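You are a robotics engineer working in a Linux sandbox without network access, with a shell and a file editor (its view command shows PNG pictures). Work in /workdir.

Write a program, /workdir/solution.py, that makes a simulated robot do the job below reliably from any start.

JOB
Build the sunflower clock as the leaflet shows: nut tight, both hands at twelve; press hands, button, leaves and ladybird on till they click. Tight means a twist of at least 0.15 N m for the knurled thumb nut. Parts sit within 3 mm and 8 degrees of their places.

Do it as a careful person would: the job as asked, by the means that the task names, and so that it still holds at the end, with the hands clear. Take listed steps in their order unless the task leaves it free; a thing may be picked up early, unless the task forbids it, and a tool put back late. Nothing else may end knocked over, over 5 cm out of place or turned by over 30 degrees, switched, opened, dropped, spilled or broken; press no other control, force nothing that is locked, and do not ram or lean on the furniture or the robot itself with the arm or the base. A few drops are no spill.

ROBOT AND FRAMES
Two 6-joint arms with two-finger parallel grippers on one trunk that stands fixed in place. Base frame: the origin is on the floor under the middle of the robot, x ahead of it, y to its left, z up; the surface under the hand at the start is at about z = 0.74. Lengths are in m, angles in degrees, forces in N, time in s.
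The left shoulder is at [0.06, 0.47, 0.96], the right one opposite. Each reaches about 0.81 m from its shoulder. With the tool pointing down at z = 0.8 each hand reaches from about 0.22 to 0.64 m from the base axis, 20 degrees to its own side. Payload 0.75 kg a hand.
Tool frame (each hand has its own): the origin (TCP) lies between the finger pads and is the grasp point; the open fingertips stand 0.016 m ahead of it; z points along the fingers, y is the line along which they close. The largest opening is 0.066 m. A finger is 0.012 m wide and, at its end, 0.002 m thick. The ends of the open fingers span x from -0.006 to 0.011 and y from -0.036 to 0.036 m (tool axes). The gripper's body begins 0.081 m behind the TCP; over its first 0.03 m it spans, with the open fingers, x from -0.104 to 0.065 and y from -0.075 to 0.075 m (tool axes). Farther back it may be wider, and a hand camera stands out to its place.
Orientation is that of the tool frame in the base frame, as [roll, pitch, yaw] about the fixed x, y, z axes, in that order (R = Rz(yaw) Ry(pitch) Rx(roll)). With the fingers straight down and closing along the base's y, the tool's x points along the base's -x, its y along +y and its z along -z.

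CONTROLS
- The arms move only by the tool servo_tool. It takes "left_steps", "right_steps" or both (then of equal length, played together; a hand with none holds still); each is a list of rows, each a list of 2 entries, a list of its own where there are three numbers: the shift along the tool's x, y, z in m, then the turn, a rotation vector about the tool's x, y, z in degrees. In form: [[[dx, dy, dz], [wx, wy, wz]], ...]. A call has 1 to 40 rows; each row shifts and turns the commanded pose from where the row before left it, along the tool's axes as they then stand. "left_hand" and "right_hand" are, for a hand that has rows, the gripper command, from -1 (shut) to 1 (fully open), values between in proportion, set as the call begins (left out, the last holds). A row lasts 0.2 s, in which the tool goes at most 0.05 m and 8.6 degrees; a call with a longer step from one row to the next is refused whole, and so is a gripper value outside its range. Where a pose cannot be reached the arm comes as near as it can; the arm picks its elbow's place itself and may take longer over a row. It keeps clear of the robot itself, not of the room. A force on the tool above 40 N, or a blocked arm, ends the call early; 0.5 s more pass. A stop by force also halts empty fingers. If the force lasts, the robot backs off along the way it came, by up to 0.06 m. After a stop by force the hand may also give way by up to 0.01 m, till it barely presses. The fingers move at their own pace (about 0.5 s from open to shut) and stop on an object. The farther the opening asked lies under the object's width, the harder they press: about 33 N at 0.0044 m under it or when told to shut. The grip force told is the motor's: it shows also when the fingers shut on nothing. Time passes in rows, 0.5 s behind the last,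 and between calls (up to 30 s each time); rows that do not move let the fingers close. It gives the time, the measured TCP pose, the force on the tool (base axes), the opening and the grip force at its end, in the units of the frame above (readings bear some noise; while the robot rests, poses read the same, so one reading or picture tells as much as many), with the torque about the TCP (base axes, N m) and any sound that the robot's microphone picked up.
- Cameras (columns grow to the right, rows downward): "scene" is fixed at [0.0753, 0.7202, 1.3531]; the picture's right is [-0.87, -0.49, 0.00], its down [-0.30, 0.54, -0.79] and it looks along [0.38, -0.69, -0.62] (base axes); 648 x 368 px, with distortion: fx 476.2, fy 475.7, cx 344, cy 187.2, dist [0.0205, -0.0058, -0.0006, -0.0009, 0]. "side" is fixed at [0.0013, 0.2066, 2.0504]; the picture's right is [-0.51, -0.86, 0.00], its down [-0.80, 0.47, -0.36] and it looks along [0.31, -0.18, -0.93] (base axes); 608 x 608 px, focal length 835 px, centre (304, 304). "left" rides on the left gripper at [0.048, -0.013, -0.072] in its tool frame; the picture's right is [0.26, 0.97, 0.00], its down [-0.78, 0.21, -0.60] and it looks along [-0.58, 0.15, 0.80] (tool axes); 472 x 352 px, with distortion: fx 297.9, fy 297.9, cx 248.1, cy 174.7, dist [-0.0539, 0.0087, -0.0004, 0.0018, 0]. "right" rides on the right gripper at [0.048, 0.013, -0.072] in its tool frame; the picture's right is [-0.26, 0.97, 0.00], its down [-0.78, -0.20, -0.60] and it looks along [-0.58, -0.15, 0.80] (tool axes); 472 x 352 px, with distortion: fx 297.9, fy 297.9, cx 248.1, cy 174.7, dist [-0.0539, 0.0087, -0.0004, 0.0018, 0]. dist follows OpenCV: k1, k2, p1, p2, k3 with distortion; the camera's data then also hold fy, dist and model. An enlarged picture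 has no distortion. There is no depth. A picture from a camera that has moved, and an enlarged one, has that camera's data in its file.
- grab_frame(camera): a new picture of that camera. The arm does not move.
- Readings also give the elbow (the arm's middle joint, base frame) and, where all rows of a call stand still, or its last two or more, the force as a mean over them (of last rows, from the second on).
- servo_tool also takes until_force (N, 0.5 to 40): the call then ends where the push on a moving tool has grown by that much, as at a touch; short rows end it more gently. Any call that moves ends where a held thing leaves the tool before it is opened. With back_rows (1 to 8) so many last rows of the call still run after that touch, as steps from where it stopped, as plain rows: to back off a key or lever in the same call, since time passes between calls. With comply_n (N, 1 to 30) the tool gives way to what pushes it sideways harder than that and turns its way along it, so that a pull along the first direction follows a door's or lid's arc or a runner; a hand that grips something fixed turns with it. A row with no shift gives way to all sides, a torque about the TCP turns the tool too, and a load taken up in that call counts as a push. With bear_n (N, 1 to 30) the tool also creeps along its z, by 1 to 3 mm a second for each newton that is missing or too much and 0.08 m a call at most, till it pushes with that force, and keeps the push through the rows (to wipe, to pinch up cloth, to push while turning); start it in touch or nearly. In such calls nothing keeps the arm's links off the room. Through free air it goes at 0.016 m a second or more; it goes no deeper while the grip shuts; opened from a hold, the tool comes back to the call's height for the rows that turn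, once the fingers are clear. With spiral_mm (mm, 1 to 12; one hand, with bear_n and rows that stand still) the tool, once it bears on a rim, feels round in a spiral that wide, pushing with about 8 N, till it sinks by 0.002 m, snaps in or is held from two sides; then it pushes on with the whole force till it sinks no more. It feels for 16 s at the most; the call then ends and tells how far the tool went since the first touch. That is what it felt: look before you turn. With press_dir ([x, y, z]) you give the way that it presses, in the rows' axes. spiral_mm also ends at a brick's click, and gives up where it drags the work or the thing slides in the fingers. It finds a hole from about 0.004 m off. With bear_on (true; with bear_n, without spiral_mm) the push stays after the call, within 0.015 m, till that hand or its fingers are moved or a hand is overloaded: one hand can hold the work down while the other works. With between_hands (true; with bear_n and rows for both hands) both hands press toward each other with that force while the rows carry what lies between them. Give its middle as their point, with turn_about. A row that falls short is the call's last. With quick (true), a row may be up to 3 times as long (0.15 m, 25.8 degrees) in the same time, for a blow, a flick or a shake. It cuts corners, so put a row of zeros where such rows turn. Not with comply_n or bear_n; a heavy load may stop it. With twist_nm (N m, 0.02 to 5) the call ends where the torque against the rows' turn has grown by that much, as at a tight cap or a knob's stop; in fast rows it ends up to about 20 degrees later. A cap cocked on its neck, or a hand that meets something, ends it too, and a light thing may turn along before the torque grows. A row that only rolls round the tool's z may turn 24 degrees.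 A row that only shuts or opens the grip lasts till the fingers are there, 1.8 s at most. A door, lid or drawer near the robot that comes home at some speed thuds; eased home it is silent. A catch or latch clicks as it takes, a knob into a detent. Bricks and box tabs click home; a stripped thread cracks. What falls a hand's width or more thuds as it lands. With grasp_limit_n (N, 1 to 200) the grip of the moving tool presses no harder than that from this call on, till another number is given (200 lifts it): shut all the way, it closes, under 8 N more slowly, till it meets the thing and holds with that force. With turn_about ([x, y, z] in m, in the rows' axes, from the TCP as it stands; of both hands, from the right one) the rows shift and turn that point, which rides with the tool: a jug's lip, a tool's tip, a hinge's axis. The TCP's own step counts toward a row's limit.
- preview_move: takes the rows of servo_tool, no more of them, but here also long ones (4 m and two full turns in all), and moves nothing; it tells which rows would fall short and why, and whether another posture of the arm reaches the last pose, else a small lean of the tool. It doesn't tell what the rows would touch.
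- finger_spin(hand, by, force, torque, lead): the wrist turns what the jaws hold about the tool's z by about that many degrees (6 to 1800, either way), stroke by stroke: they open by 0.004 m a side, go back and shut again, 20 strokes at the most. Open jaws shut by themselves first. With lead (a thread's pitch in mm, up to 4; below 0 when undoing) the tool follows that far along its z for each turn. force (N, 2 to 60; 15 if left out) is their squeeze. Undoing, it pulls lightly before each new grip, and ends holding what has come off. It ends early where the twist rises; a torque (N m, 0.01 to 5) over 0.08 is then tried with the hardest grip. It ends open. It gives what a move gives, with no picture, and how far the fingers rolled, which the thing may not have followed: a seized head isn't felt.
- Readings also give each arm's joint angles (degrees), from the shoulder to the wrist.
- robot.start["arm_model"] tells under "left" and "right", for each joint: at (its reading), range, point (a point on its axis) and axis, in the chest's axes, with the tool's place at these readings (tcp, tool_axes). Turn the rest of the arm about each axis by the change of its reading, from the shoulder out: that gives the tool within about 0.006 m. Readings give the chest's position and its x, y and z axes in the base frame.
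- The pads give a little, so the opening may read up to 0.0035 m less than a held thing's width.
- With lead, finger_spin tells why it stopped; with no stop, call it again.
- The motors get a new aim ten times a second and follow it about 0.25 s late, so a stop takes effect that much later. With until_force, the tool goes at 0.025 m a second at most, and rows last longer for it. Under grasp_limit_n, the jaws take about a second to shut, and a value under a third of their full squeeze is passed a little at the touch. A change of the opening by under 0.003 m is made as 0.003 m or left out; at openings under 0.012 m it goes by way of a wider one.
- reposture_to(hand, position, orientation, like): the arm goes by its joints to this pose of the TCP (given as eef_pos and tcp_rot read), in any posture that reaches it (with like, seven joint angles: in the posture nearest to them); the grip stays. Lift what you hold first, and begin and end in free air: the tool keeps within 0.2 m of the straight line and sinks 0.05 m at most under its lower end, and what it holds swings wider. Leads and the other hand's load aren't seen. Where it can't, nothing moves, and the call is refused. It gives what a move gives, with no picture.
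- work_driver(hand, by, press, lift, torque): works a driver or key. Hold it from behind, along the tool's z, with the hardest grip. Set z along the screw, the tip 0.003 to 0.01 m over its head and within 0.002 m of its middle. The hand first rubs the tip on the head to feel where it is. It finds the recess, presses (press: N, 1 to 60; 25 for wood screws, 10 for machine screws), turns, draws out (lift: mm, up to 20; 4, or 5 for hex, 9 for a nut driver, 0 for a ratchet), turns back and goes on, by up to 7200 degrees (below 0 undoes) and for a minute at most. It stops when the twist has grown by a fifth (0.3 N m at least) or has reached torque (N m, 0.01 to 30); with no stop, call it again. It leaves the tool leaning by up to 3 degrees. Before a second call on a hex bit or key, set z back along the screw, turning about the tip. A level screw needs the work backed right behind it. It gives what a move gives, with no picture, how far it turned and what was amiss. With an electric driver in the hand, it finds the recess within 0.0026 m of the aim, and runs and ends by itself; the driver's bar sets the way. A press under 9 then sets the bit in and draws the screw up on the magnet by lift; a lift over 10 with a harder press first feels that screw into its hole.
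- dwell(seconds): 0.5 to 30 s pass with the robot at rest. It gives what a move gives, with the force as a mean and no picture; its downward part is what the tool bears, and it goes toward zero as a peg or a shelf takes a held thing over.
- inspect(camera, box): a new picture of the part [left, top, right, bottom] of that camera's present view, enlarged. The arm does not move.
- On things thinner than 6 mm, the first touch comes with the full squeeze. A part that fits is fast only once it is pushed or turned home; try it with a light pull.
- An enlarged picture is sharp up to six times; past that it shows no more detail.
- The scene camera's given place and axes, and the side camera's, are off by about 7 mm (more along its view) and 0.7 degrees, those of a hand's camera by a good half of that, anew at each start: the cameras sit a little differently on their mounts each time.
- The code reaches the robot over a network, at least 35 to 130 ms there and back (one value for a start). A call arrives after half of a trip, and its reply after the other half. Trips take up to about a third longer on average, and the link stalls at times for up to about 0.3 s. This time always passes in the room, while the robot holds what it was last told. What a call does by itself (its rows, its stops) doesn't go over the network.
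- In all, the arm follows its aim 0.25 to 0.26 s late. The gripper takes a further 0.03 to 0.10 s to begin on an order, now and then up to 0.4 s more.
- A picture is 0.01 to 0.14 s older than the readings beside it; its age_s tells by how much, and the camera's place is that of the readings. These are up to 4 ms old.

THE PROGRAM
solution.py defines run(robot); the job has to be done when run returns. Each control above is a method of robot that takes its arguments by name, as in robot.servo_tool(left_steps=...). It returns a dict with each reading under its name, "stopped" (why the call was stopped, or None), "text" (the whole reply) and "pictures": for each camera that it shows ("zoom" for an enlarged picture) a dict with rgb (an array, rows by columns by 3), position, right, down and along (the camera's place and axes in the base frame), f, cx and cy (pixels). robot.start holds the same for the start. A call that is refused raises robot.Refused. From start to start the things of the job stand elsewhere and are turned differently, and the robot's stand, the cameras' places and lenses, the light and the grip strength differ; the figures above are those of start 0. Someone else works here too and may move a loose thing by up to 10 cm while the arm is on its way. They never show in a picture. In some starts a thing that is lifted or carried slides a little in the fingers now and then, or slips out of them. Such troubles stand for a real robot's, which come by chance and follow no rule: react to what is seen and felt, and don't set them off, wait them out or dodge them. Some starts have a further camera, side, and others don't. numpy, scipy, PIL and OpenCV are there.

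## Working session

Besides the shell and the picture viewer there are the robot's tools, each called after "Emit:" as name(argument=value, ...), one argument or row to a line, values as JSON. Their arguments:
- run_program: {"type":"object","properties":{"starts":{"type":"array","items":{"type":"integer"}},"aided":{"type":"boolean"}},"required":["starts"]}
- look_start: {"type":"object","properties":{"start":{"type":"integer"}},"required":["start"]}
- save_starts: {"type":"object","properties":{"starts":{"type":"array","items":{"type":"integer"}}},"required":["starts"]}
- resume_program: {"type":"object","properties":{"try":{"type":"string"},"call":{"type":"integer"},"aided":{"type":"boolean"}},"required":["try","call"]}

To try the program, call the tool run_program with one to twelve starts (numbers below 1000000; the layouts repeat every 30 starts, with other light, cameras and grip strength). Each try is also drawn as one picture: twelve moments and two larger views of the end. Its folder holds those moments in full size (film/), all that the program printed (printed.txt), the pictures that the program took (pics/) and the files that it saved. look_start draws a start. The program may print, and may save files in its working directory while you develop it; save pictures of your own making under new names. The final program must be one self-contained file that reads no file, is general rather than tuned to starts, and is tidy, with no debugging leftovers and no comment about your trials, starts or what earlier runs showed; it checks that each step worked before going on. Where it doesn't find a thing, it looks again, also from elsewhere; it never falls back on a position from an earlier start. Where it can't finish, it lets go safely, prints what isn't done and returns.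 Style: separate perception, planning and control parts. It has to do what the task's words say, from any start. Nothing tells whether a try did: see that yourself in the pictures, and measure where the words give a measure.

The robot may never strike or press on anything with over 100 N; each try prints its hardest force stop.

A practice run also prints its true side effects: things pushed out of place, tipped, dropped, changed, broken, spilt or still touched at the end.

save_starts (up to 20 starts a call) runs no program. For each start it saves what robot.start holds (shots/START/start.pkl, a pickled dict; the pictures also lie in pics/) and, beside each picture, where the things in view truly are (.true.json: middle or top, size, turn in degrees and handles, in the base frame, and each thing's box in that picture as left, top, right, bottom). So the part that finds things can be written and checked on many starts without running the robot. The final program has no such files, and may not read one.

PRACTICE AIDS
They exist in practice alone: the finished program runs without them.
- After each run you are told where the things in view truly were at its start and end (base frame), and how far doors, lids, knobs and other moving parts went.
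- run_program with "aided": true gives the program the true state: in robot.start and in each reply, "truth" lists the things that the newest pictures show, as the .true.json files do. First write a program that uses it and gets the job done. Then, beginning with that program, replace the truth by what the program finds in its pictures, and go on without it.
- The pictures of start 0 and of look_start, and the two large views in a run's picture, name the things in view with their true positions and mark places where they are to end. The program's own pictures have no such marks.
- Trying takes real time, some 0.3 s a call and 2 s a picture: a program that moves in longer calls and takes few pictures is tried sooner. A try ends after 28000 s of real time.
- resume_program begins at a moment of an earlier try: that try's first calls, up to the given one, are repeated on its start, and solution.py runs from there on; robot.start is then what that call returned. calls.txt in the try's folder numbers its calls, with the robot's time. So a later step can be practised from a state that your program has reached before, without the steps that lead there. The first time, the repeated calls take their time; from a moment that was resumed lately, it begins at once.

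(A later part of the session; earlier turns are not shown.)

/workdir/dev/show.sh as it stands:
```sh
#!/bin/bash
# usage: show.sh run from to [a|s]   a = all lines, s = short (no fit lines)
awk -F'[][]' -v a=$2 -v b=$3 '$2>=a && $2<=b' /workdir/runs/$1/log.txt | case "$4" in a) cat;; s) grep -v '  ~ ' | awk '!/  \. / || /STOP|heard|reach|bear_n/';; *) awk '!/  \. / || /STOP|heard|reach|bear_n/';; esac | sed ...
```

```bash
cd /workdir; cat src/50_job.py
```

```text
# =============================================================================
# Control: finding, carrying and setting down
# =============================================================================

class Setback(Exception):
    """A step has not worked; the text says how."""


def require(condition, complaint):
    if not condition:
        raise Setback(complaint)


class Handler:
    """Finds the parts, and moves them about on the table."""
    REST = (0.30, 0.50, 1.05)
    VIEWPOINTS = ([(0.40, 0.28, 1.03), (0.22, 0.30, 1.03), (0.22, 0.10, 1.03), (0.38, 0.12, 1.03),
                   (0.42, 0.18, 0.97, 90), (0.28, 0.06, 0.93, 20), (0.24, 0.20, 1.03, 60)],
                  [(0.30, 0.38, 1.03), (0.30, 0.20, 1.03, -30), (0.42, 0.05, 1.03), (0.20, 0.02, 1.03),
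                   (0.30, 0.25, 1.0, 60)])
    SOFT_GRIP = 14

    def __init__(self, robot):
        self.arms = [Arm(robot, side) for side in ('left', 'right')]
        self.scene = Scene(self.arms)
        self.planner = None
        self.origins = {}

    def other(self, arm):
        return self.arms[arm is self.arms[0]]

    def calibrate(self, arm):
        for gap, slack in ((FULL_OPENING, 4), (25 * MM, 1)):
            arm.set_gap(gap)
            self.scene.calibrate(arm, slack)

    def survey(self):
        """Looks for all loose parts afresh, and again from elsewhere while one is in doubt."""
        scene = self.scene
        for arm in self.arms:
            self.rest(arm)
            arm.set_gap(FULL_OPENING)
        scene.forget_loose()
        for viewpoints in self.VIEWPOINTS:
            for arm in self.arms:
                for viewpoint in viewpoints:
                    arm.glide(Planner.viewpoint(arm, *viewpoint))
                    scene.spot(arm)
                arm.glide(Planner.viewpoint(arm, *self.REST))
            if all(part.certainty > 0.7 for part in scene.parts.values() if part.loose):
                break
        require(scene.stalk.certainty, 'the stalk is not to be seen')
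        scene.biases_known = True
        scene.map_strangers()
        self.planner = self.planner or Planner(scene)

    def travel(self, arm, goal, load=None):
        arm.rebase(arm.joints + arm.lead)
        arm.reset(arm.bias)
        arm.follow(self.planner.way(arm, goal, load))
        require(not arm.reply['stopped'] and norm(arm.pose[:3, 3] - goal[:3, 3]) < 0.03, 'a move has ended early')

    def rest(self, arm):
        goal = Planner.viewpoint(arm, *self.REST)
        if self.planner is None:
            arm.glide(goal)
        elif norm(arm.pose[:3, 3] - goal[:3, 3]) > 0.05:
            self.travel(arm, goal)

    def sight(self, arm, part, doubt):
        return self.scene.sight(arm, part, doubt) or self.scene.sight(arm, part, 2.5 * doubt)

    def take(self, part, move, force=None):
        """Closes the fingers on a resting part."""
        arm, name = move.arm, part.kind.name
        self.rest(self.other(arm))
        self.travel(arm, backed(part.pose @ move.hold, 0.07))
        arm.set_gap(opening_for(move.pinch))
        require(self.sight(arm, part, 10 * MM) and self.scene.keeps_turn(arm, part), f'the {name} is not where it was')
        arm.settle(backed(part.pose @ move.hold, 0.022), FINGERTIPS, 2 * MM, 5 * MM)
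        require(self.sight(arm, part, 3 * MM), f'the {name} is lost from sight')
        for _ in range(4):
            arm.settle(part.pose @ move.hold, FINGERTIPS, 0.9 * MM, MM)
            self.sight(arm, part, 2 * MM)
            error = apply(inverse(part.pose @ move.hold) @ arm.pose, FINGERTIPS) - FINGERTIPS
            if np.abs(error).max() < 1.3 * MM:
                break
        arm.grip(force or (self.SOFT_GRIP if move.pinch.width > 45 else 200))
        require(-6 < arm.gap / MM - move.pinch.width < 3, f'the fingers have missed the {name}')
        self.scene.sight(arm, part, 3 * MM, tool_slack=floating(0.1, 0.05))
        self.origins[part] = replace(move, hold=inverse(part.pose) @ arm.pose, goal=part.pose)
        part.clicked = False
        part.frame.attach(arm.tool)

    def holds(self, arm, part):
        return arm.gap / MM > 0.6 * self.origins[part].pinch.width

    def check_hold(self, arm, part):
        """Measures the part in the fingers, where it may have slid."""
        require(self.holds(arm, part), f'the {part.kind.name} has slipped out')
        require(any(self.scene.sight_held(arm, part, doubt * MM) for doubt in (2, 6)), f'the {part.kind.name} has slid')

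    def pick(self, part, move):
        self.take(part, move)
        move.arm.glide(shifted(move.arm.pose, 0.03 * UP))
        self.check_hold(move.arm, part)

    def set_down(self, part, move):
        arm = move.arm
        arm.glide(shifted(move.goal @ inverse(part.frame.local), -0.004 * UP), 0.3, free=False)
        arm.set_gap(opening_for(move.pinch))
        part.lay_flat()
        arm.glide(shifted(backed(arm.pose, 0.04), 0.01 * UP))

    def shift(self, part, move):
        """Carries the part to the goal; the stalk is slid there once it bears other parts."""
        require(move, f'there is no way to move the {part.kind.name}')
        if self.scene.riding(part.frame):
            self.take(part, move)
        else:
            self.pick(part, move)
            self.travel(move.arm, shifted(move.goal @ inverse(part.frame.local), 0.02 * UP), part)
            self.check_hold(move.arm, part)
        self.set_down(part, move)
        require(self.sight(move.arm, part, 6 * MM), f'the {part.kind.name} does not lie where it was put')

    def relay(self, part):
        """Moves the part to a place from which it can be built in, or nearer to that."""
        move = self.planner.parking(part, may_displace=part.radius > 0.05)
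        require(move, f'there is no place for the {part.kind.name}')
        covered = footprint(part.kind, move.goal)
        for other in self.planner.waiting():
            if other is not part and self.planner.gap(other, covered) < 5 * MM:
                self.shift(other, self.planner.parking(other, [covered]))
        self.shift(part, move)

    def make_room(self, margin):
        for part in self.planner.waiting():
            if self.planner.gap(part, clock_footprint(self.planner.site, part.kind)) < margin:
                self.relay(part)

    def place_stalk(self, kind):
        """Sees to it that the stalk lies where the hands can do that step, with room for the clock."""
        planner, stalk = self.planner, self.scene.stalk
        for _ in range(4):
            if planner.stalk_is_handy(kind):
                break
            planner.choose_site()
            self.make_room(planner.CLOCK_MARGIN)
            move = planner.transfer(stalk, [planner.site], (0, 15, 25, 33))
            if self.scene.riding(stalk.frame) or (move and move.cost < 14):
                self.shift(stalk, move)
            else:
                self.relay(stalk)
        require(planner.stalk_is_handy(kind), 'the stalk lies out of reach')
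        planner.site = stalk.pose
        self.make_room(planner.CLOCK_MARGIN / 2)

    def post_lookout(self, arm, part, busy):
        """Brings the hand to where it sees the part's seat from the side, clear of the other hand's poses."""
        target = apply(self.scene.stalk.pose @ part.kind.seat_pose(), 0.015 * UP)
        arm.set_gap(FULL_OPENING)
        self.travel(arm, self.planner.lookout(arm, target, [self.other(arm).pose, *busy]))
        self.scene.sight(arm, self.scene.stalk, 6 * MM, lying(0.5, 0.3))

    def inspect_seat(self, part):
        """Measures a part that was left on its post from both sides; returns whether it is seated."""
        for arm in self.arms:
            self.post_lookout(arm, part, [])
        if not self.scene.find_on_post(self.arms, part):
            part.forget()
            raise Setback(f'the {part.kind.name} is not on its post')
        return part.check_seat()

    def stays_on_post(self, arm, part):
        """Whether a part that the hand has brought is threaded on its post, and is not to be taken off again."""
        if part is self.scene.stalk:
            return False
        from_table = self.origins[part].goal[2, 3] < TABLE_Z + 6 * MM
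        gate = part.kind.gates[-1] if from_table and self.holds(arm, part) else part.kind.tip
        return self.scene.is_past(part, gate * MM)

    def let_go(self, arm):
        """Frees the hand: a part that is on its post or on the table stays there, any other goes back to where it lay."""
        for part in self.scene.riding(arm.tool):
            origin = self.origins[part]
            if self.stays_on_post(arm, part):
                part.frame.attach(self.scene.stalk.frame)
            elif not self.holds(arm, part):
                part.forget()
            elif part.pose[2, 3] < TABLE_Z + 6 * MM:
                part.lay_flat()
            else:
                part.frame.local = inverse(origin.hold)
                arm.follow(self.planner.way(arm, shifted(origin.goal @ origin.hold, 0.02 * UP), part))
                self.set_down(part, origin)
        arm.set_gap(min(arm.gap + 10 * MM, FULL_OPENING))
        arm.glide(shifted(arm.pose, UP * max(TABLE_Z + 0.14 - arm.pose[2, 3], 0)))


# =============================================================================
# Control: putting a part on its post
# =============================================================================

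class Fitting:
    """One hand brings a part to its seat on the stalk while the other looks on from the side."""
    PRESSES = (20, 26, 30)

    def __init__(self, handler, part, move):
        self.handler, self.scene, self.stalk = handler, handler.scene, handler.scene.stalk
        self.part, self.kind, self.move = part, part.kind, move
        self.arm, self.observer = move.arm, handler.other(move.arm)
        self.seat = inverse(self.stalk.pose) @ move.goal
        self.clicks = self.arm.clicks

    def offset(self):
        """Where the part is from its seat."""
        return step_between(self.stalk.pose @ self.seat, self.part.pose)

    def height(self):
        return self.seat[2, 3] + self.offset()[2]

    def hole(self):
        """The foot of the part's hole in the tool's frame."""
        return self.part.frame.local[:3, 3]

    def hover(self, height):
        """The tool's pose that has the part over its seat, at that height on the stalk."""
        return self.stalk.pose @ shifted(self.seat, (height - self.seat[2, 3]) * UP) @ inverse(self.part.frame.local)

    def miss(self):
        """The sideways shift that brings the hole onto the post's axis."""
        return apply(self.hover(self.height()), self.hole()) - self.part.pose[:3, 3]

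    def guesses(self, doubt):
        """Other ways in which the part may sit in the hand: swung about the fingertips, or along the line of sight."""
        held = self.part.frame.local
        if self.kind in (RING, DIAL):
            return [pose_of(FINGERTIPS, turn((0, angle * DEG, 0))) @ pose_of(-FINGERTIPS) @ held
                    for angle in (np.arange(-12, 12, 2.5) if doubt > 1 else (2, -2, -4, -6))]
        away = unit(self.hole() - self.arm.camera.local[:3, 3])
        return [shifted(held, depth * MM * away) for depth in ((1.7, -1.7, 3.5, -3.5) if doubt > 1 else ())]

    def look(self, doubts=(0.4, 2)):
        """Measures the part against the clock; a hand that has lost the clock from sight looks for it again."""
        arms = (self.arm, self.observer)
        for doubt in doubts:
            witnesses = self.scene.watch(arms, self.part, floating(doubt, 2 * doubt), self.guesses(doubt))
            if witnesses == arms:
                break
            for arm in set(arms).difference(witnesses):
                self.scene.sight(arm, self.stalk, 12 * MM, lying(0.5, 0.3) if witnesses else None)
        yaw = yaw_of(inverse(self.stalk.pose @ self.seat) @ self.part.pose)
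        self.seat = self.seat @ flat_pose(0, 0, 0, yaw - self.kind.misturn(yaw))
        self.part.clicked = self.arm.clicks > self.clicks
        require(self.handler.holds(self.arm, self.part), f'the {self.kind.name} has slipped out')
        require(witnesses or self.part.clicked, f'the {self.kind.name} is lost from sight')

    def run(self):
        handler, part, arm = self.handler, self.part, self.arm
        if part.loose:
            handler.pick(part, self.move)
            handler.travel(arm, self.hover((self.kind.tip + 18) * MM), part)
            handler.check_hold(arm, part)
            require(handler.sight(arm, self.stalk, 10 * MM), 'the stalk is not where it was')
        else:
            handler.take(part, self.move)
        handler.post_lookout(self.observer, part, [self.hover(self.seat[2, 3])])
        self.look((2, 3))
        for gate in self.kind.gates:
            self.pass_gate(gate * MM)
        self.lower()
        if self.kind.clicks and not part.clicked:
            self.press_home()
        self.release()

    def pass_gate(self, gate):
        """Takes the part down past a tip or a shoulder of the post, feeling for the hole where it is nearly in."""
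        dipped = False
        for _ in range(8):
            if self.scene.is_past(self.part, gate):
                return
            dipped = not (dipped and norm(self.miss()) < 1.8 * MM)
            if dipped:
                self.aim(gate)
                self.arm.dip(self.hole(), self.height() - gate + 6 * MM, free=False)
            else:
                self.arm.dip(self.hole(), self.height() - gate + 5 * MM, free=False)
                self.arm.feel(self.hole(), self.miss(), 1.5 * MM, self.height() - gate + 2 * MM)
            self.look()
        require(self.scene.is_past(self.part, gate), f'the {self.kind.name} does not go on')

    def aim(self, gate):
        """Brings the hole just above the gate, to where a dip of the arm takes it through."""
        for _ in range(5):
            above, way = self.height() - gate, self.arm.dip_way(self.hole())
            lands_off = norm((self.miss() - above * way)[:2])
            if 0.5 * MM < above < 8 * MM and lands_off < 0.8 * MM and norm(self.offset()[3:]) < 2.5 * DEG:
                return
            if above < MM:
                self.arm.dip(self.hole(), above - 3 * MM)
            goal = shifted(self.hover(gate), -(6 if above > 10 * MM else 3) * MM * way)
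            self.arm.settle(goal, self.hole(), 0.6 * MM, 1.8 * MM)
            self.look()

    def lower(self):
        """Takes the part down bit by bit till it rests, and turns it the right way."""
        rest, last_gate = self.kind.rest * MM, self.kind.gates[-1] * MM
        for _ in range(4):
            if self.height() < rest + 2.5 * MM and abs(self.offset()[5]) < 1.5 * DEG:
                return
            self.arm.glide(self.hover(self.height() - np.clip(self.height() - rest + 2 * MM, 0, 10 * MM)), 0.25, free=False)
            self.look()
            require(self.scene.is_past(self.part, last_gate + MM), f'the {self.kind.name} does not go down')

    def square_up(self):
        """Grips a hub anew if it sits askew between the fingers, as it would turn under the press."""
        part, arm, square = self.part, self.arm, self.kind.pinches[0]
        bearing = yaw_of(inverse(part.pose) @ arm.pose @ HANGING)
        skew = wrap(bearing - square.bearing * DEG, np.pi)
        if self.kind.period and abs(skew) > 4 * DEG:
            part.frame.attach(self.stalk.frame)
            arm.set_gap(opening_for(square))
            arm.settle(part.pose @ hold_of(replace(square, bearing=(bearing - skew) / DEG), 0), FINGERTIPS, MM, MM)
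            arm.grip()
            part.frame.attach(arm.tool)
            self.look((2, 3))
            self.lower()

    def press_home(self):
        self.square_up()
        for force in self.PRESSES:
            if not self.part.clicked:
                self.arm.press(force)
                self.look()

    def release(self):
        """Lets go, and measures where the part has come to rest."""
        self.part.frame.attach(self.stalk.frame)
        self.arm.set_gap((self.move.pinch.width + 8) * MM)
        self.arm.glide(shifted(self.arm.pose, 0.03 * UP), 0.5)
        self.scene.find_on_post((self.arm, self.observer), self.part)
        self.part.check_seat()


# =============================================================================
# Control: running the nut down
# =============================================================================

class Tightening:
    """One hand holds the stalk by its stem, and the other turns the nut, stroke by stroke."""
    STROKES = 24
    SWING = 135 * DEG
    TWISTS = (0.25, 0.25, 0.25, 0.25, 0.22, 0.2, 0.18)

    def __init__(self, handler):
        self.handler, self.scene = handler, handler.scene
        self.stalk, self.nut = self.scene.stalk, self.scene.parts[NUT]
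        stem = apply(self.stalk.pose, np.array([STEM_END.x, STEM_END.y, 0]) * MM)
        self.holder, self.turner = sorted(handler.arms, key=lambda arm: norm(arm.kinematics.shoulder - stem))

    def look(self):
        arms, nut = (self.turner, self.holder), self.nut
        for _ in range(2):
            if self.scene.watch(arms, nut, [0.3, 0.3, 1, 0.3, 0.3, 5]):
                nut.frame.anchor = nut.on_post(NUT.seat[2] * MM + np.clip(self.gap(), 0, NUT.thread * MM))
                return
            for arm in arms:
                self.scene.sight(arm, self.stalk, 10 * MM)
        raise Setback('the thumb nut is lost from sight')

    def gap(self):
        """How far the nut is from the disc."""
        return self.nut.frame.local[2, 3] - NUT.seat[2] * MM

    def round_nut(self, yaw):
        """The tool's pose that has the nut between the fingertips."""
        hold = hold_of(Pinch(0, 0, max(3 - self.gap() / MM, 1.5), 0, 26), 0)
        return flat_pose(*self.nut.pose[:3, 3], yaw) @ hold

    def centre(self):
        turner = self.turner
        for _ in range(3):
            self.look()
            goal = self.round_nut(yaw_of(turner.pose @ HANGING))
            miss = norm(apply(goal, FINGERTIPS) - apply(turner.pose, FINGERTIPS))
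            turner.settle(goal, FINGERTIPS, MM, 1.2 * MM)
            if miss < 5 * MM:
                return

    def stroke(self, twist):
        """Turns the nut as far as the wrist goes; returns whether that twist has stopped it within a quarter turn."""
        turner = self.turner
        turner.roll_to(-self.SWING)
        self.centre()
        turner.grip()
        if turner.gap > 20 * MM:
            turner.roll_to(self.SWING, twist_nm=twist)
        stopped = turner.gap > 20 * MM and 'torque' in (turner.reply['stopped'] or '')
        turner.set_gap(40 * MM)
        return stopped and turner.joints[5] < 90 * DEG - self.SWING

    def run_down(self):
        """Turns the nut till it is tight. Once it is down, less twist is asked by and by, as the fingers may slip."""
        twists = list(self.TWISTS)
        for _ in range(self.STROKES):
            if self.stroke(twists[0]) and self.gap() < 1.5 * MM:
                return
            if self.gap() < 0.7 * MM:
                twists = twists[1:] or twists
        raise Setback('the thumb nut does not get tight')

    def run(self):
        handler, holder, turner = self.handler, self.holder, self.turner
        handler.take(self.stalk, Move(0, holder, STEM_END, hold_of(STEM_END, 42)), handler.SOFT_GRIP)
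        facing = bearing_of(turner.kinematics.shoulder - self.nut.pose[:3, 3])
        handler.travel(turner, shifted(self.round_nut(facing), 0.06 * UP))
        turner.set_gap(40 * MM)
        require(self.scene.sight(turner, self.stalk, 6 * MM, lying(0.5, 0.3)), 'the stalk is not where it was')
        turner.settle(shifted(self.round_nut(facing), 0.015 * UP), FINGERTIPS, 2 * MM, 4 * MM)
        self.run_down()
        self.nut.frame.local = self.nut.frame.anchor = self.nut.on_post(NUT.seat[2] * MM)
        for arm in (turner, holder):
            handler.let_go(arm)


# =============================================================================
# Control: the job
# =============================================================================

class Job:
    SETBACKS = 10

    def __init__(self, robot):
        self.troubles = (Setback, robot.Refused)
        self.handler = Handler(robot)
        self.scene = self.handler.scene
        self.tight = False

    def undone(self):
        return [kind for kind in STEPS if not self.scene.parts[kind].seated or (kind is NUT and not self.tight)]

    def build_in(self, part):
        handler = self.handler
        require(part.certainty, f'the {part.kind.name} is not to be seen')
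        for attempt in range(4):
            move = handler.planner.mounting(part)
            if not part.loose or (move and move.cost < 7 + 2 * attempt):
                break
            handler.relay(part)
        for _ in range(3):
            if part.loose or not handler.inspect_seat(part):
                move = handler.planner.mounting(part)
                require(move, f'the {part.kind.name} lies out of reach')
                Fitting(handler, part, move).run()
            if part.seated:
                return
        raise Setback(f'the {part.kind.name} is not home')

    def step(self, kind):
        part = self.scene.parts[kind]
        self.handler.place_stalk(kind)
        if part.seated:
            Tightening(self.handler).run()
            self.tight = True
        else:
            self.build_in(part)

    def attempt(self, action, *arguments):
        """Runs the action; returns whether it went well, and says so if it did not."""
        try:
            action(*arguments)
        except self.troubles as trouble:
            print(f'Setback: {trouble}.')
            return False
        return True

    def build(self):
        self.handler.survey()
        while self.undone():
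            self.step(self.undone()[0])

    def run(self):
        handler = self.handler
        for arm in handler.arms:
            self.attempt(handler.calibrate, arm)
        for _ in range(self.SETBACKS):
            if self.attempt(self.build):
                break
            for arm in handler.arms:
                self.attempt(handler.let_go, arm)
        for arm in handler.arms:
            self.attempt(handler.rest, arm)
        undone = ', '.join(kind.name for kind in self.undone())
        print(f'Not done: {undone}.' if undone else 'The clock is built.')


def run(robot):
    Job(robot).run()
```

```bash
cd /workdir; W=200 dev/show.sh 032_start5 560 740 | head -120
```

```text
[565] ~ sight_seed 0.78 tries 1
[567] settled [-0.1 0.4 0.7] 0.2
[569] ~ sight_seed 0.76 tries 1
[570] settled [0.7 -0. -0.9] 0.2
[572] ~ sight_seed 0.73 tries 1
[575] ~ sight_seed 0.65 tries 1
[578] ~ sight_held_seed 0.79 tries 2
[578] hold [0.4 0.4 -0.4 0.7 -0.4 -0.2] gap 54.1
[582] ~ sight_held_seed 0.82 tries 1
[582] hold [0.4 0.4 -0.4 0.7 -0.4 -0.1] gap 54.1
[582] >> set_down seed disc right tilt 25 cost 2.0
[587] ~ sight_seed 0.81 tries 1
[587] >> take seed disc right tilt 0 cost 1.5
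[592] ~ sight_seed 0.81 tries 1
[593] settled [-0.1 0.2 1.1] 0.2
[595] ~ sight_seed 0.88 tries 1
[601] settled [-0.6 -0.5 -0.2] 0.5
[603] ~ sight_seed 0.92 tries 1
[606] ~ sight_seed 0.82 tries 1
[609] ~ sight_held_seed 0.71 tries 1
[609] hold [0.1 -0.1 -0.1 1. -0.1 0.8] gap 53.4
[613] ~ sight_held_seed 0.68 tries 1
[613] hold [0.1 -0.1 -0.1 0.9 -0.2 1.2] gap 53.4
[615] ~ sight_stalk 0.89 tries 1
[615] >> post_lookout left seed disc 
[620] ~ sight_stalk 0.82 tries 1
[624] ~ watch_seed+stalk 0.70 0.89 0.83 0.81 tries 5
[624] at [0. 0.5 67.5 -0.4 0.7 0.] h 111.5 corr [0.1 0.4 -0.3 0. -0.2 -0.1] [-1.3 0.8 0.8 -0. -0.2 -0.1]
[624] >> aim 
[627] settled [0.2 0.4 0.3] 1.0
[631] ~ watch_seed+stalk 0.67 0.87 0.81 0.81 tries 1
[631] at [1.1 -1. 56.5 -0.7 0.5 0.] h 100.5 corr [0.1 0.7 -0.2 -0.1 -0.2 -0.] [-0.9 0.7 0.7 -0. -0.2 -0.1]
[636] ~ watch_seed+stalk 0.67 0.79 0.86 0.83 tries 2
[636] at [-1.9 2.1 41.8 0.5 1.7 -0.] h 85.8 corr [-1.4 1. -0.5 -0. -0.1 -0.2] [-0.1 1.2 0.1 -0.1 -0.2 -0.2]
[636] gate 94 end
[636] >> aim 
[648] settled [1.4 0.5 1.7] 0.6
[652] ~ watch_seed+stalk 0.77 0.79 0.81 0.81 tries 1
[652] at [0.6 -2.1 38.4 -0.9 -0.2 0.] h 82.4 corr [-1.1 0.9 -0.2 -0. 0.2 -0.1] [-0.6 0.8 0. -0.2 -0.1 -0.1]
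[656] settled [0.2 -0.2 -0.5] 0.4
[660] ~ watch_seed+stalk 0.78 0.76 0.84 0.79 tries 1
[660] at [0.4 -1.4 36.5 -0.5 -0.1 -0.] h 80.5 corr [-0.9 0.5 -0.1 -0.1 0.2 -0.1] [-0.8 0.5 0.4 -0.2 -0.2 -0.1]
[669] settled [0.3 -0.1 1.6] 0.3
[673] ~ watch_seed+stalk 0.79 0.79 0.81 0.80 tries 1
[673] at [1. -0.5 38.8 -0.1 -0.1 -0.] h 82.8 corr [-0.8 1. -0.3 -0.1 0.2 -0.1] [-0.8 0.5 0.2 -0.2 -0.1 -0.]
[678] ~ watch_seed+stalk 0.74 0.82 0.84 0.69 tries 1
[678] at [-1.5 1.6 27.7 0.7 0.8 -0.] h 71.7 corr [-0.8 0.9 -0. -0. -0. -0.] [-0.5 0.6 0.1 -0.1 -0.1 -0.1]
[678] gate 78 end
[678] >> aim 
[681] settled [0.3 0.5 -0.6] 0.1
[685] ~ watch_seed+stalk 0.75 0.83 0.84 0.59 tries 2
[685] at [1.2 -1.1 22.4 0.1 0.1 0.] h 66.4 corr [-0.8 1.1 -0. -0.1 0. -0.2] [-0.9 0.6 0.4 -0.1 -0.1 -0.]
[686] settled [0.2 0.2 -1.] 0.1
[690] ~ watch_seed+stalk 0.74 0.83 0.85 0.58 tries 2
[690] at [0.6 -0.7 21.9 0.1 0.2 0.] h 65.9 corr [-0.5 1. 0. -0.1 -0. -0.1] [-0.7 0.6 0.6 -0.1 -0.2 -0.]
[695] ~ watch_seed+stalk 0.82 0.65 0.83 0.61 tries 2
[695] at [-0.8 0.6 12.8 0.7 0.7 0.] h 56.8 corr [-0.8 0.9 1.2 0.1 -0.5 0.1] [-0.2 0.6 -0.2 0. -0.1 -0.4]
[695] gate 64 end
[695] >> lower
[700] ~ watch_seed+stalk 0.82 0.76 0.72 0.74 tries 2
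[700] at [-0.6 0.3 1.4 0. -0.2 -0.] h 45.4 corr [-1. 1.1 0.2 0.3 -0.5 0.] [-1. 0.8 -0.1 0. 0. -0.3]
[700] >> release
[706] ~ watch_seed+stalk 0.80 0.73 0.86 0.78 tries 4
[706] on post [0.4 0.6 44.] yaw -86.9 tilt 0.1
[707] truth stalk [326.91 4.95 740.] -168.00 tilt 0 mine [327.92 4.57 739.98] -167.40
[707] truth seed disc [0.11 0.95 44.] 148.0 tilt 0 age 0 mine [0.42 0.64 43.97] -86.9 0.1
[707] >> step thumb nut
[707] >> place_stalk thumb nut
[707] >> take thumb nut right tilt 0 cost 1.7
[714] ~ sight_thumb 0.77 tries 1
[715] settled [0.7 0.6 0.5] 0.2
[717] ~ sight_thumb 0.65 tries 1
[718] settled [-0.1 -0.6 0.2] 0.2
[720] ~ sight_thumb 0.73 tries 1
[723] ~ sight_thumb 0.67 tries 1
[724] . servo_ r 2 t 753.50 F [-0.8, 1.2, 0.2] M [-0.04, 0.04, -0.01] gap 0.00 STOP stopped in row 2 (right hand): the held thing left the tool; the commanded pose is now the measured one stopped in r
[724] hold [0. -0. -0. 0. 0. 0.] gap 0.0
[724] !! setback step the thumb nut has slipped out
[725] truth stalk [326.91 4.95 740.] -168.00 tilt 0 mine [327.92 4.57 739.98] -167.40
[725] truth thumb nut [90.82 57.32 0.] -175.0 tilt 0 age 0 mine [3.98 -0.09 18.23] -106.4 179.6
[725] >> let_go left
[727] >> let_go right
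[729] >> survey
```

```bash
cd /workdir; cat src/40_arm.py; cat src/25_scene.py
```

```text
# =============================================================================
# Control: one arm with its hand and camera
# =============================================================================

def camera_pose(picture):
    return pose_of(picture['position'], nearest_rotation(np.c_[picture['right'], picture['down'], picture['along']]))


class Arm:
    """Moves one hand to true poses.

    Each joint's reading has a bias. With that known, the readings give the anchor of the frame `tool`; fits to the
    pictures correct the rest. The joints also stay behind their command, which is learned from the moves themselves.
    """
    PLAY = np.radians([0.11, 0.9, 0.33, 0.25, 0.25, 0.25])
    SAG = np.radians([0, 1.25, 0.25, 0, 0, 0])
    SPARE = np.radians([[1], [-1]])
    ROW_SHIFT, ROW_TURN, ROWS = 0.04, 7.5 * DEG, 40
    STILL = [[0, 0, 0], [0, 0, 0]]

    def __init__(self, robot, side):
        start = robot.start
        self.robot, self.side = robot, side
        chest = pose_of(start['chest position'], nearest_rotation(np.array(start['chest axes']).T))
        self.kinematics = Kinematics(start['arm_model'][side], chest)
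        lens = start['pictures'][side]
        self.focal, self.centre = lens['f'], np.array([lens['cx'], lens['cy']])
        self.picture_size = np.array(lens['rgb'].shape[1::-1])
        self.joints = self.kinematics.zero
        self.tool = Frame(np.eye(4))
        self.reset(np.zeros(6))
        self.camera = Frame(inverse(self.read_pose(start)) @ camera_pose(lens), self.tool)
        self.fingers = {s: Body([finger_shape(s), finger_root(s)], Frame(np.eye(4), self.tool)) for s in (-1, 1)}
        self.bodies = [Body([PALM], self.tool), *self.fingers.values()]
        self.clicks = 0
        self.note(start)
        self.lead, self.slack = -self.SAG, self.PLAY
        self.command = self.joints + self.lead

    # -- readings ---------------------------------------------------------------------------------------------------

    def read_pose(self, reply):
        angles = reply[f'{self.side}_tcp_rot']
        return pose_of(reply[f'{self.side}_eef_pos'], Rotation.from_euler('xyz', angles, degrees=True).as_matrix())

    def note(self, reply):
        self.reply = reply
        self.clicks += any('snap' in line or 'click' in line for line in reply['text'].splitlines() if 'heard' in line)
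        self.gap = reply[f'{self.side}_finger_gap']
        for side, finger in self.fingers.items():
            finger.frame.local = flat_pose(0, side * self.gap / 2)
        coarse = np.radians(reply[f'{self.side}_joint angles'])[self.kinematics.real]
        self.joints = self.kinematics.solve(self.read_pose(reply), coarse)
        self.tool.local, self.tool.anchor = self.true_pose(self.joints), self.kinematics.pose(self.joints + self.bias)

    def reset(self, bias):
        """Sets the bias and drops the correction, which holds only near the posture in which it was measured."""
        self.bias = bias
        self.tool.local = self.tool.anchor = self.kinematics.pose(self.joints + bias)

    def correction(self):
        return self.tool.local @ inverse(self.tool.anchor)

    def true_pose(self, joints):
        return self.correction() @ self.kinematics.pose(joints + self.bias)

    def joints_for(self, pose, near=None):
        """The joint readings at which the tool truly has that pose, or comes nearest to it."""
        pose = inverse(self.correction()) @ pose
        near = self.kinematics.rough_posture(pose) if near is None else near + self.bias
        return self.kinematics.solve(pose, near, self.kinematics.limits + self.bias + self.SPARE) - self.bias

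    def as_read(self, pose):
        """About how the tool's pose reads when it truly is that one."""
        joints = self.kinematics.rough_posture(pose)
        return self.kinematics.pose(joints - self.bias) @ inverse(self.kinematics.pose(joints)) @ pose

    @property
    def pose(self):
        return self.tool.local

    def picture(self, points=None):
        """A picture, taken at rest, that is enlarged to the given points."""
        self.note(self.robot.dwell(seconds=0.5))
        full = self.picture_size
        corner, size = np.zeros(2), full
        if points is not None:
            local = apply(inverse(self.camera.world()), points)
            pixels = self.centre + self.focal * local[:, :2] / np.maximum(local[:, 2:], 0.01)
            low, high = np.clip([pixels.min(0), pixels.max(0)], 0, full)
            size = full * np.clip(((high - low) / full).max(), 1 / 6, 1)
            corner = np.clip((low + high - size) / 2, 0, full - size)
        box = [int(round(value)) for value in (*corner, *(corner + size))]
        return View(self.robot.inspect(camera=self.side, box=box)['pictures']['zoom'], self.camera)

    # -- moves ------------------------------------------------------------------------------------------------------

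    def rows(self, commands, pace=1.0):
        """The rows that take the command through these joint angles, rounded as the robot does, so that no error adds up."""
        rows, pose = [], self.kinematics.pose(self.command)
        for command in commands:
            step = step_between(pose, self.kinematics.pose(command))
            count = max(norm(step[:3]) / self.ROW_SHIFT, norm(step[3:]) / self.ROW_TURN,
                        np.abs(command - self.command).max() / self.ROW_TURN) / pace
            for joints in np.linspace(self.command, command, int(count) + 2)[1:]:
                step = step_between(pose, self.kinematics.pose(joints))
                rows.append([step[:3].round(4).tolist(), np.degrees(step[3:]).round(2).tolist()])
                pose = nudge(pose, np.r_[rows[-1][0], np.radians(rows[-1][1])])
            self.command = command
        return rows

    def rebase(self, command):
        """Sets the command anew: rows go on from it, and the robot moves it when it presses or cannot reach."""
        pose, posture = self.kinematics.pose(command), np.array(self.reply[f'{self.side}_joint angles'], float)
        posture[self.kinematics.real] = np.degrees(command)
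        angles = Rotation.from_matrix(pose[:3, :3]).as_euler('xyz', degrees=True)
        with contextlib.suppress(self.robot.Refused):
            self.note(self.robot.reposture_to(hand=self.side, position=pose[:3, 3].tolist(),
                                              orientation=angles.tolist(), like=posture.tolist()))
        self.command = command

    def play(self, rows, **options):
        """Plays the rows; returns whether they all ran as given."""
        for first in range(0, len(rows), self.ROWS):
            self.note(self.robot.servo_tool(**{f'{self.side}_steps': rows[first:first + self.ROWS]}, **options))
            if self.reply['stopped']:
                self.command = self.joints
                return False
            if 'out of reach' in self.reply['text']:
                self.rebase(self.joints + self.lead)
                return False
        return True

    def follow(self, path, pace=1.0, free=True, **options):
        """Goes through these joint angles.

        A joint that is to move is commanded ahead by its slack; one that is not rests in the middle of it. In free
        air, what the joints fall short by is made up for next time.
        """
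        commands, before, ways = [], self.joints, np.zeros(6)
        for joints in path:
            moving = np.abs(joints - before) > 0.04 * DEG
            ways, before = np.where(moving, np.sign(joints - before), ways), np.where(moving, joints, before)
            commands.append(joints + self.lead + ways * self.slack)
        ran = self.play(self.rows(commands, pace), **options)
        if ran and free:
            short = np.clip(path[-1] - self.joints, -DEG, DEG)
            self.lead = np.clip(self.lead + self.SAG + 0.4 * short, -0.7 * DEG, 0.7 * DEG) - self.SAG
            self.slack = np.clip(self.slack + 0.12 * short * ways, 0.6 * self.PLAY, 1.5 * self.PLAY)
        return ran

    def line(self, pose, start=None):
        """The joint angles along the straight way to the pose."""
        path = [self.joints if start is None else start]
        origin = self.true_pose(path[0])
        step = step_between(origin, pose)
        for share in np.linspace(0, 1, int(norm(step[:3]) / 0.03) + 2)[1:]:
            path.append(self.joints_for(nudge(origin, step * share), path[-1]))
        return path[1:]

    def glide(self, pose, pace=1.0, free=True):
        return self.follow(self.line(pose), pace, free)

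    # -- fine moves of a point that is given in the tool's frame --------------------------------------------------------

    def levers(self, point):
        """How the point moves with each joint."""
        pose, jacobian = self.kinematics.forward(self.joints + self.bias)
        return jacobian[:3] + np.cross(jacobian[3:].T, pose[:3, :3] @ point).T

    def dip_way(self, point):
        """How the point moves for each metre that the shoulder alone lowers it."""
        lever = self.levers(point)[:, 1]
        return -lever / lever[2]

    def dip(self, point, depth, free=True):
        """Lowers the point by the shoulder alone, which leaves out the scatter of the other joints."""
        self.follow([self.joints - np.eye(6)[1] * depth / self.levers(point)[2, 1]], 0.06, free)

    def wrist_step(self, point, shift):
        """The step of the two wrist joints, which are the finest, that shifts the point sideways."""
        return np.r_[0, 0, 0, np.linalg.solve(self.levers(point)[:2, 3:5], shift[:2]), 0]

    def settle(self, goal, point, sideways, upward):
        """Brings the point to where the goal has it, within these tolerances, in as many moves as that takes."""
        for count in range(12):
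            miss = apply(goal, point) - apply(self.pose, point)
            askew = norm(turn_vector(inverse(goal) @ self.pose)) > (1.5 + 0.2 * count) * DEG
            if askew or norm(miss[:2]) > 4 * MM or abs(miss[2]) > 12 * MM:
                self.glide(goal, 0.25)
            elif abs(miss[2]) > upward:
                self.dip(point, -miss[2])
            elif norm(miss[:2]) > sideways:
                self.follow([self.joints + self.wrist_step(point, miss)])
            else:
                return

    def feel(self, point, shift, reach, sink):
        """Rubs the point to and fro in a star about a shifted middle, under the push of a dip, till it has sunk."""
        middle, floor = self.command + self.wrist_step(point, shift), apply(self.pose, point)[2] - sink
        for angle in np.array([0, 90, 45, 135]) * DEG:
            step = self.wrist_step(point, reach * heading(angle))
            step += np.sign(step) * self.slack
            self.play(self.rows([middle + share * step for share in (0, 1, 0, -1, 0)], 0.06))
            if self.reply['stopped'] or apply(self.pose, point)[2] < floor:
                return

    # -- turning, pressing and gripping -------------------------------------------------------------------------------

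    def roll_to(self, angle, **options):
        """Rolls the hand to that reading of the last joint, while the wrist keeps the fingertips' middle in place."""
        count = int(abs(angle - self.joints[5]) / (0.97 * self.ROW_TURN)) + 1
        middle, path = apply(self.pose, FINGERTIPS), np.linspace(self.joints, np.r_[self.joints[:5], angle], count + 1)
        path = [joints + self.wrist_step(FINGERTIPS, middle - apply(self.true_pose(joints), FINGERTIPS)) for joints in path]
        self.follow(path[1:], free=False, **options)

    def press(self, force):
        """Presses straight down with that force, and lets up again."""
        lower = self.joints_for(shifted(self.pose, -MM * UP), self.joints)
        way = unit(step_between(self.kinematics.pose(self.joints), self.kinematics.pose(lower))[:3])
        before = self.command
        self.play([self.STILL] * 15, bear_n=force, press_dir=way.tolist())
        self.rebase(before)

    def set_gap(self, gap):
        self.play([self.STILL] * 2, **{f'{self.side}_hand': float(np.clip(2 * gap / FULL_OPENING - 1, -1, 1))})

    def grip(self, force=200):
        self.play([self.STILL] * 2, **{f'{self.side}_hand': -1.0}, grasp_limit_n=force)


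# =============================================================================
# Perception: what is where
# =============================================================================

class Part(Body):
    """A part of the kit. Its frame rides on nothing while it lies loose, else on a hand or on the stalk."""
    NOWHERE = pose_of((0, 0, -1))

    def __init__(self, kind):
        super().__init__(kind.solids, Frame(self.NOWHERE))
        self.kind = kind
        self.certainty = 0.0
        self.clicked = False

    @property
    def pose(self):
        return self.frame.world()

    @property
    def loose(self):
        return self.frame.parent is None

    @property
    def seated(self):
        return self.frame.anchor is not None

    def forget(self):
        self.frame.attach(None)
        self.frame.local, self.certainty = self.NOWHERE, 0.0

    def lay_flat(self):
        self.frame.attach(None)
        self.frame.local = flat_pose(*self.pose[:2, 3], TABLE_Z, yaw_of(self.pose))

    def on_post(self, height):
        """Its pose on the stalk at that height, if it is centred and level."""
        return flat_pose(*self.kind.seat_pose()[:2, 3], height, yaw_of(self.frame.local))

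    def check_seat(self):
        """Counts the part as seated if it sits on its post as the leaflet shows, and returns that."""
        kind, pose, home = self.kind, self.frame.local, self.on_post(self.kind.rest * MM)
        offset = (pose - home)[:3, 3] / MM
        sits = (norm(offset[:2]) < 2.2 and -2.5 < offset[2] < (0.7 if kind.clicks and not self.clicked else 1.8)
                and abs(kind.misturn(yaw_of(pose))) < 7 * DEG and tilt_of(pose) < (3.5 if self.radius > 0.025 else 7) * DEG)
        self.frame.anchor = home if sits else None
        return sits


@dataclass
class Sighting:
    """Where a hand saw a part that lay on the table."""
    arm: object
    joints: np.ndarray
    part: Part
    relative: np.ndarray    # the part's pose in the tool's frame
    certainty: float

    def pose(self, bias):
        return self.arm.kinematics.pose(self.joints + bias) @ self.relative

    def place(self):
        """The pose on the table that lies on the line of sight."""
        pose = self.pose(self.arm.bias)
        eye = apply(pose @ inverse(self.relative), self.arm.camera.local[:3, 3])
        point = eye + (pose[:3, 3] - eye) * (TABLE_Z - eye[2]) / (pose[2, 3] - eye[2])
        return flat_pose(*point[:2], TABLE_Z, yaw_of(pose))


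def joint_biases(arms, sightings):
    """How far each joint's reading is off, so that all sightings of a part have it flat on the table, at one place."""
    parts = list(dict.fromkeys(sighting.part for sighting in sightings))
    noise = np.r_[1.5, 1.5, 1, 0.5, 0.5, 0.3] * np.repeat([MM, DEG], 3)

    def residuals(values):
        biases, places = dict(zip(arms, values[:12].reshape(2, 6))), dict(zip(parts, values[12:].reshape(-1, 3)))
        misses = []
        for sighting in sightings:
            pose, (x, y, yaw) = sighting.pose(biases[sighting.arm]), places[sighting.part]
            misses.append(np.r_[pose[:3, 3] - (x, y, TABLE_Z), pose[:2, 2], wrap(yaw_of(pose) - yaw, 30 * DEG)] / noise)
        return np.r_[np.ravel(misses), values[:12] / np.radians(np.tile([2, 1, 2, 3, 3, 4], 2))]

    values = np.r_[arms[0].bias, arms[1].bias, np.ravel([(*p.pose[:2, 3], yaw_of(p.pose)) for p in parts])]
    for loss in ('soft_l1', 'cauchy'):
        values = least_squares(residuals, values, loss=loss, f_scale=1.5, x_scale=0.01, max_nfev=15).x
    return values[:12].reshape(2, 6)


def surroundings(parts, margin):
    hull = np.vstack([part.world_hull() for part in parts])
    return np.vstack([hull + margin * heading(angle) for angle in np.arange(4) * np.pi / 2])


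def lying(shift, turn_by):
    """The slack of a thing that lies flat."""
    return [shift, shift, 1e-3, 1e-3, 1e-3, turn_by]


def floating(shift, turn_by):
    return [shift] * 3 + [turn_by] * 3


TOOL_SLACK = floating(1.5, 0.4)
SEAT_SLACK = [0.3, 0.3, 0.1, 0.1, 0.1, 1]


class Scene:
    """The parts and the other things on the table, as the hands' cameras show them."""

    def __init__(self, arms):
        self.arms = arms
        self.parts = {kind: Part(kind) for kind in KIT}
        self.stalk = self.parts[STALK]
        self.table_colours = {}
        self.sightings, self.glances = [], []
        self.biases_known = False
        self.strangers = np.zeros((0, 2))

    def known(self):
        return [part for part in self.parts.values() if part.certainty]

    def hiders(self):
        return [*self.known(), *(body for arm in self.arms for body in arm.bodies)]

    def riding(self, frame):
        return [part for part in self.parts.values() if part.frame.parent is frame]

    def group(self, part):
        """The part and what is seated on it."""
        return [part, *(rider for rider in self.riding(part.frame) if rider.seated)]

    def is_past(self, part, gate):
        """Whether the part has surely gone over the gate of its post at that height."""
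        pose = inverse(self.stalk.pose) @ part.pose
        lifted_side = pose[2, 3] + 0.15 * part.radius * tilt_of(pose)
        return (lifted_side < gate - part.kind.bite * MM and tilt_of(pose) < 12 * DEG
                and norm((pose - part.kind.seat_pose())[:2, 3]) < 4.5 * MM)

    def colour_view(self, arm, view):
        if arm not in self.table_colours:
            self.table_colours[arm] = table_colour(view)
        return ColourView(view, self.table_colours[arm])

    def calibrate(self, arm, slack):
        """Finds how the camera sits on the hand from where it sees the fingers."""
        fingers = list(arm.fingers.values())
        view = arm.picture()
        fit = Fit([view], [fingers], self.hiders(), {arm.camera: floating(slack, 0.1 * slack)})
        if slack > 1:
            fit.catch(0.012, 0).refine((20, 12, 8))
        return fit.refine((5, 3, 2)).keep(0.75)

    # -- finding things -----------------------------------------------------------------------------------------------

    def forget_loose(self):
        self.sightings, self.glances = [], []
        for part in self.parts.values():
            if part.loose:
                part.forget()

    def spot(self, arm):
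        """Looks for the loose parts in what the hand's camera shows now, and keeps the likeliest place of each."""
        colours = self.colour_view(arm, arm.picture())
        self.glances.append((arm, arm.joints, colours))
        for part in sorted(self.parts.values(), key=lambda part: -part.radius):
            for pose in self.candidates(part, colours) if part.loose else ():
                wanted = self.is_landmark(part) and norm(pose[:3, 3] - part.pose[:3, 3]) < 0.05
                if (wanted or part.certainty < 0.85) and not self.taken(pose[:3, 3], part):
                    self.examine(arm, part, pose)

    def candidates(self, part, colours):
        """Where the part may lie. A stalk that bears petals shows by them, and its turn by the green of its stem."""
        group = self.group(part)
        if len(group) == 1:
            return colours.candidates(part.kind)[:3]
        petals, before, turns = RING if self.parts[DIAL].loose else DIAL, part.frame.local, []
        for pose, other in itertools.product(colours.candidates(petals, petals.rest * MM)[:2], (np.eye(4), *PETAL_TURNS)):
            part.frame.local = pose @ other
            turns.append((colours.share(part, part.kind.colours, [*self.hiders(), *group]), part.pose))
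        part.frame.local = before
        return [pose for green, pose in sorted(turns, key=lambda item: -item[0])[:2] if green > 0.3]

    def is_landmark(self, part):
        """Whether sightings of the part are to tell the joints' biases."""
        return part.radius > 0.05 and not self.biases_known

    def taken(self, point, asker):
        """Whether a surely known part covers that point of the table."""
        return any(norm(apply(part.pose, part.kind.skin)[:, :2] - point[:2]).min() < 6 * MM for part in self.known()
                   if part.certainty > 0.75 and self.stalk not in (part, asker) and part is not asker)

    def examine(self, arm, part, pose):
        """Takes the part to lie near that pose, if an enlarged picture bears that out better than its last place."""
        before, group = part.frame.local, self.group(part)
        part.frame.local = pose
        view = arm.picture(surroundings(group, 0.015))
        hiders = [*{*self.hiders(), *group}]
        slack = {part.frame: [10, 10, 6, 3, 3, 10] if self.is_landmark(part) else [10, 10, 1, 0.2, 0.2, 10]}
        Fit([view], [group], hiders, slack).catch(0.012).refine((14, 10, 6, 4))
        clear = self.choose_turn(view, part, hiders)
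        fit = Fit([view], [group], hiders, slack).refine((4, 2))
        shown = fit.support(group, view)[1] / max(sum(len(Outline(view, body, group).points) for body in group), 1)
        colour = self.colour_view(arm, view).share(part, part.kind.colours, hiders)
        certainty = fit.agreement(group) * min(1, 0.3 + shown) * min(1, 0.4 + colour) * (1 if clear else 0.65)
        relative, part.frame.local = inverse(arm.pose) @ part.pose, before
        if certainty > 0.5:
            self.add(Sighting(arm, arm.joints, part, relative, certainty))

    def choose_turn(self, view, part, hiders):
        """Gives the part that one of its lookalike poses which clearly fits best; returns whether there is one."""
        trials, found, group = [], part.pose, self.group(part)
        for other in (np.eye(4), *part.kind.lookalikes):
            part.frame.local = found @ other
            fit = Fit([view], [group], hiders, {part.frame: lying(3, 3)}).refine((6, 3))
            trials.append((fit.agreement(group), part.pose))
        (best, pose), *others = sorted(trials, key=lambda trial: -trial[0])
        clear = all(best - agreement > 0.02 for agreement, _ in others)
        part.frame.local = pose if clear else found
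        return clear

    def add(self, sighting):
        """Places each part by its best sighting, with the joints' biases that fit the landmarks best."""
        self.sightings.append(sighting)
        self.place_sighted()
        sure = [seen for seen in self.sightings if self.is_landmark(seen.part) and seen.certainty > 0.7
                and norm(seen.place()[:3, 3] - seen.part.pose[:3, 3]) < 0.05]
        if any(seen is sighting for seen in sure):
            for arm, bias in zip(self.arms, joint_biases(self.arms, sure)):
                arm.reset(bias)
            self.place_sighted()

    def place_sighted(self):
        for sighting in sorted(self.sightings, key=lambda sighting: sighting.certainty):
            sighting.part.frame.local, sighting.part.certainty = sighting.place(), sighting.certainty

    def map_strangers(self):
        """Notes where coloured things stand that are no part of the kit."""
        vivid, bare = np.zeros(MAP_SHAPE, bool), np.zeros(MAP_SHAPE, bool)
        while self.glances:
            arm, joints, colours = self.glances.pop()
            colours.view.frame = Frame(arm.kinematics.pose(joints + arm.bias) @ arm.camera.local)
            mask = 1 - colours.mask(PLAIN)
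            _, blobs = cv2.connectedComponents(mask)
            pixels = colours.view.project(np.vstack([apply(p.pose, p.kind.skin) for p in self.known()]))
            columns, rows = np.round(pixels[colours.view.inside(pixels)]).astype(int).T
            mask[np.isin(blobs, blobs[rows, columns])] = 0
            vivid |= cv2.morphologyEx(colours.from_above(mask, 0), cv2.MORPH_OPEN, disc_mask(5 * MM)) > 0
            bare |= cv2.erode(colours.from_above(colours.mask(['table']), 0), disc_mask(8 * MM)) > 0
        self.strangers = MAP_CORNER + np.argwhere((vivid & ~bare)[::3, ::3])[:, ::-1] * 3 * CELL

    # -- measuring things that are about where they are expected ------------------------------------------------------

    def sight(self, arm, part, doubt, slack=None, tool_slack=TOOL_SLACK):
        """Measures a resting part, which may be that far off, and the hand's pose with it."""
        if part.frame.parent is self.stalk.frame:
            return self.sight(arm, self.stalk, doubt) and self.find_on_post([arm], part)
        group = self.group(part)
        view = arm.picture(surroundings(group, doubt + 5 * MM))
        slacks = {part.frame: slack or lying(doubt / MM, 3), arm.tool: tool_slack}
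        return Fit([view], [group], self.hiders(), slacks).solve(doubt, 8 * DEG).keep(0.5 if len(group) == 1 else 0.45)

    def keeps_turn(self, arm, part):
        """Whether a part that has just been measured lies the way round that it was taken to."""
        before = part.pose
        if part.loose and part.kind.lookalikes:
            self.choose_turn(arm.picture(surroundings([part], 5 * MM)), part, self.hiders())
        return abs(yaw_of(inverse(before) @ part.pose)) < 15 * DEG

    def sight_held(self, arm, part, doubt):
        """Measures how a part sits in the hand. One view hardly tells its depth, so that is left to its swing."""
        group = self.group(part)
        view = arm.picture(surroundings(group, doubt + 3 * MM))
        slack = floating(doubt / MM, 1.5 * doubt / MM)
        slack[2] = 0.15 + slack[3] * DEG * norm(part.frame.local[:3, 3] - FINGERTIPS) / MM
        return Fit([view], [group], self.hiders(), {part.frame: slack}).solve(doubt, 8 * DEG).keep()

    def watch(self, arms, part, slack, guesses=()):
        """Measures a part against the clock, from the hand that handles it and maybe from the side.

        Returns the hands whose pictures bear the result out.
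        """
        if self.stalk.loose:
            self.stalk.lay_flat()
        clock = [built for built in self.group(self.stalk) if built is not part]
        post = self.stalk.pose @ part.kind.seat_pose()
        around = apply(post, np.c_[circle(0.032, 8), np.zeros(8)])
        near = [point + offset for point in (post[:3, 3], part.pose[:3, 3]) for offset in (-0.015 * UP, 0.02 * UP)]
        crops = np.vstack([around, around - 0.02 * UP, surroundings([part], 3 * MM)]), np.vstack([around, near])
        views = {arm: arm.picture(crop) for arm, crop in zip(arms, crops)}
        slacks = {**{built.frame: SEAT_SLACK for built in clock}, **{arm.tool: TOOL_SLACK for arm in arms},
                  self.stalk.frame: [1, 1, 0.2, 0.3, 0.3, 0.7], part.frame: slack}
        starts = [{part.frame: guess} for guess in guesses]
        for witnesses in dict.fromkeys([tuple(arms), *zip(arms)]):
            fit = Fit([views[arm] for arm in witnesses], [[part], clock], self.hiders(), slacks)
            if fit.solve(5 * MM, starts=starts).keep(0.45):
                return witnesses
        return ()

    def find_on_post(self, arms, part):
        """Measures a part that is left on its post, where it rests on its seat or is caught above that."""
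        last, anchor = part.frame.local, part.frame.anchor
        part.frame.local = part.frame.anchor = part.on_post(part.kind.rest * MM)
        guesses = [last, *(part.on_post(gate * MM) for gate in part.kind.gates if gate < part.kind.tip)]
        witnesses = self.watch(arms, part, [0.5, 0.5, 10, 3, 3, 3], guesses)
        part.frame.anchor = anchor
        if not witnesses:
            part.frame.local = last
        return witnesses
```

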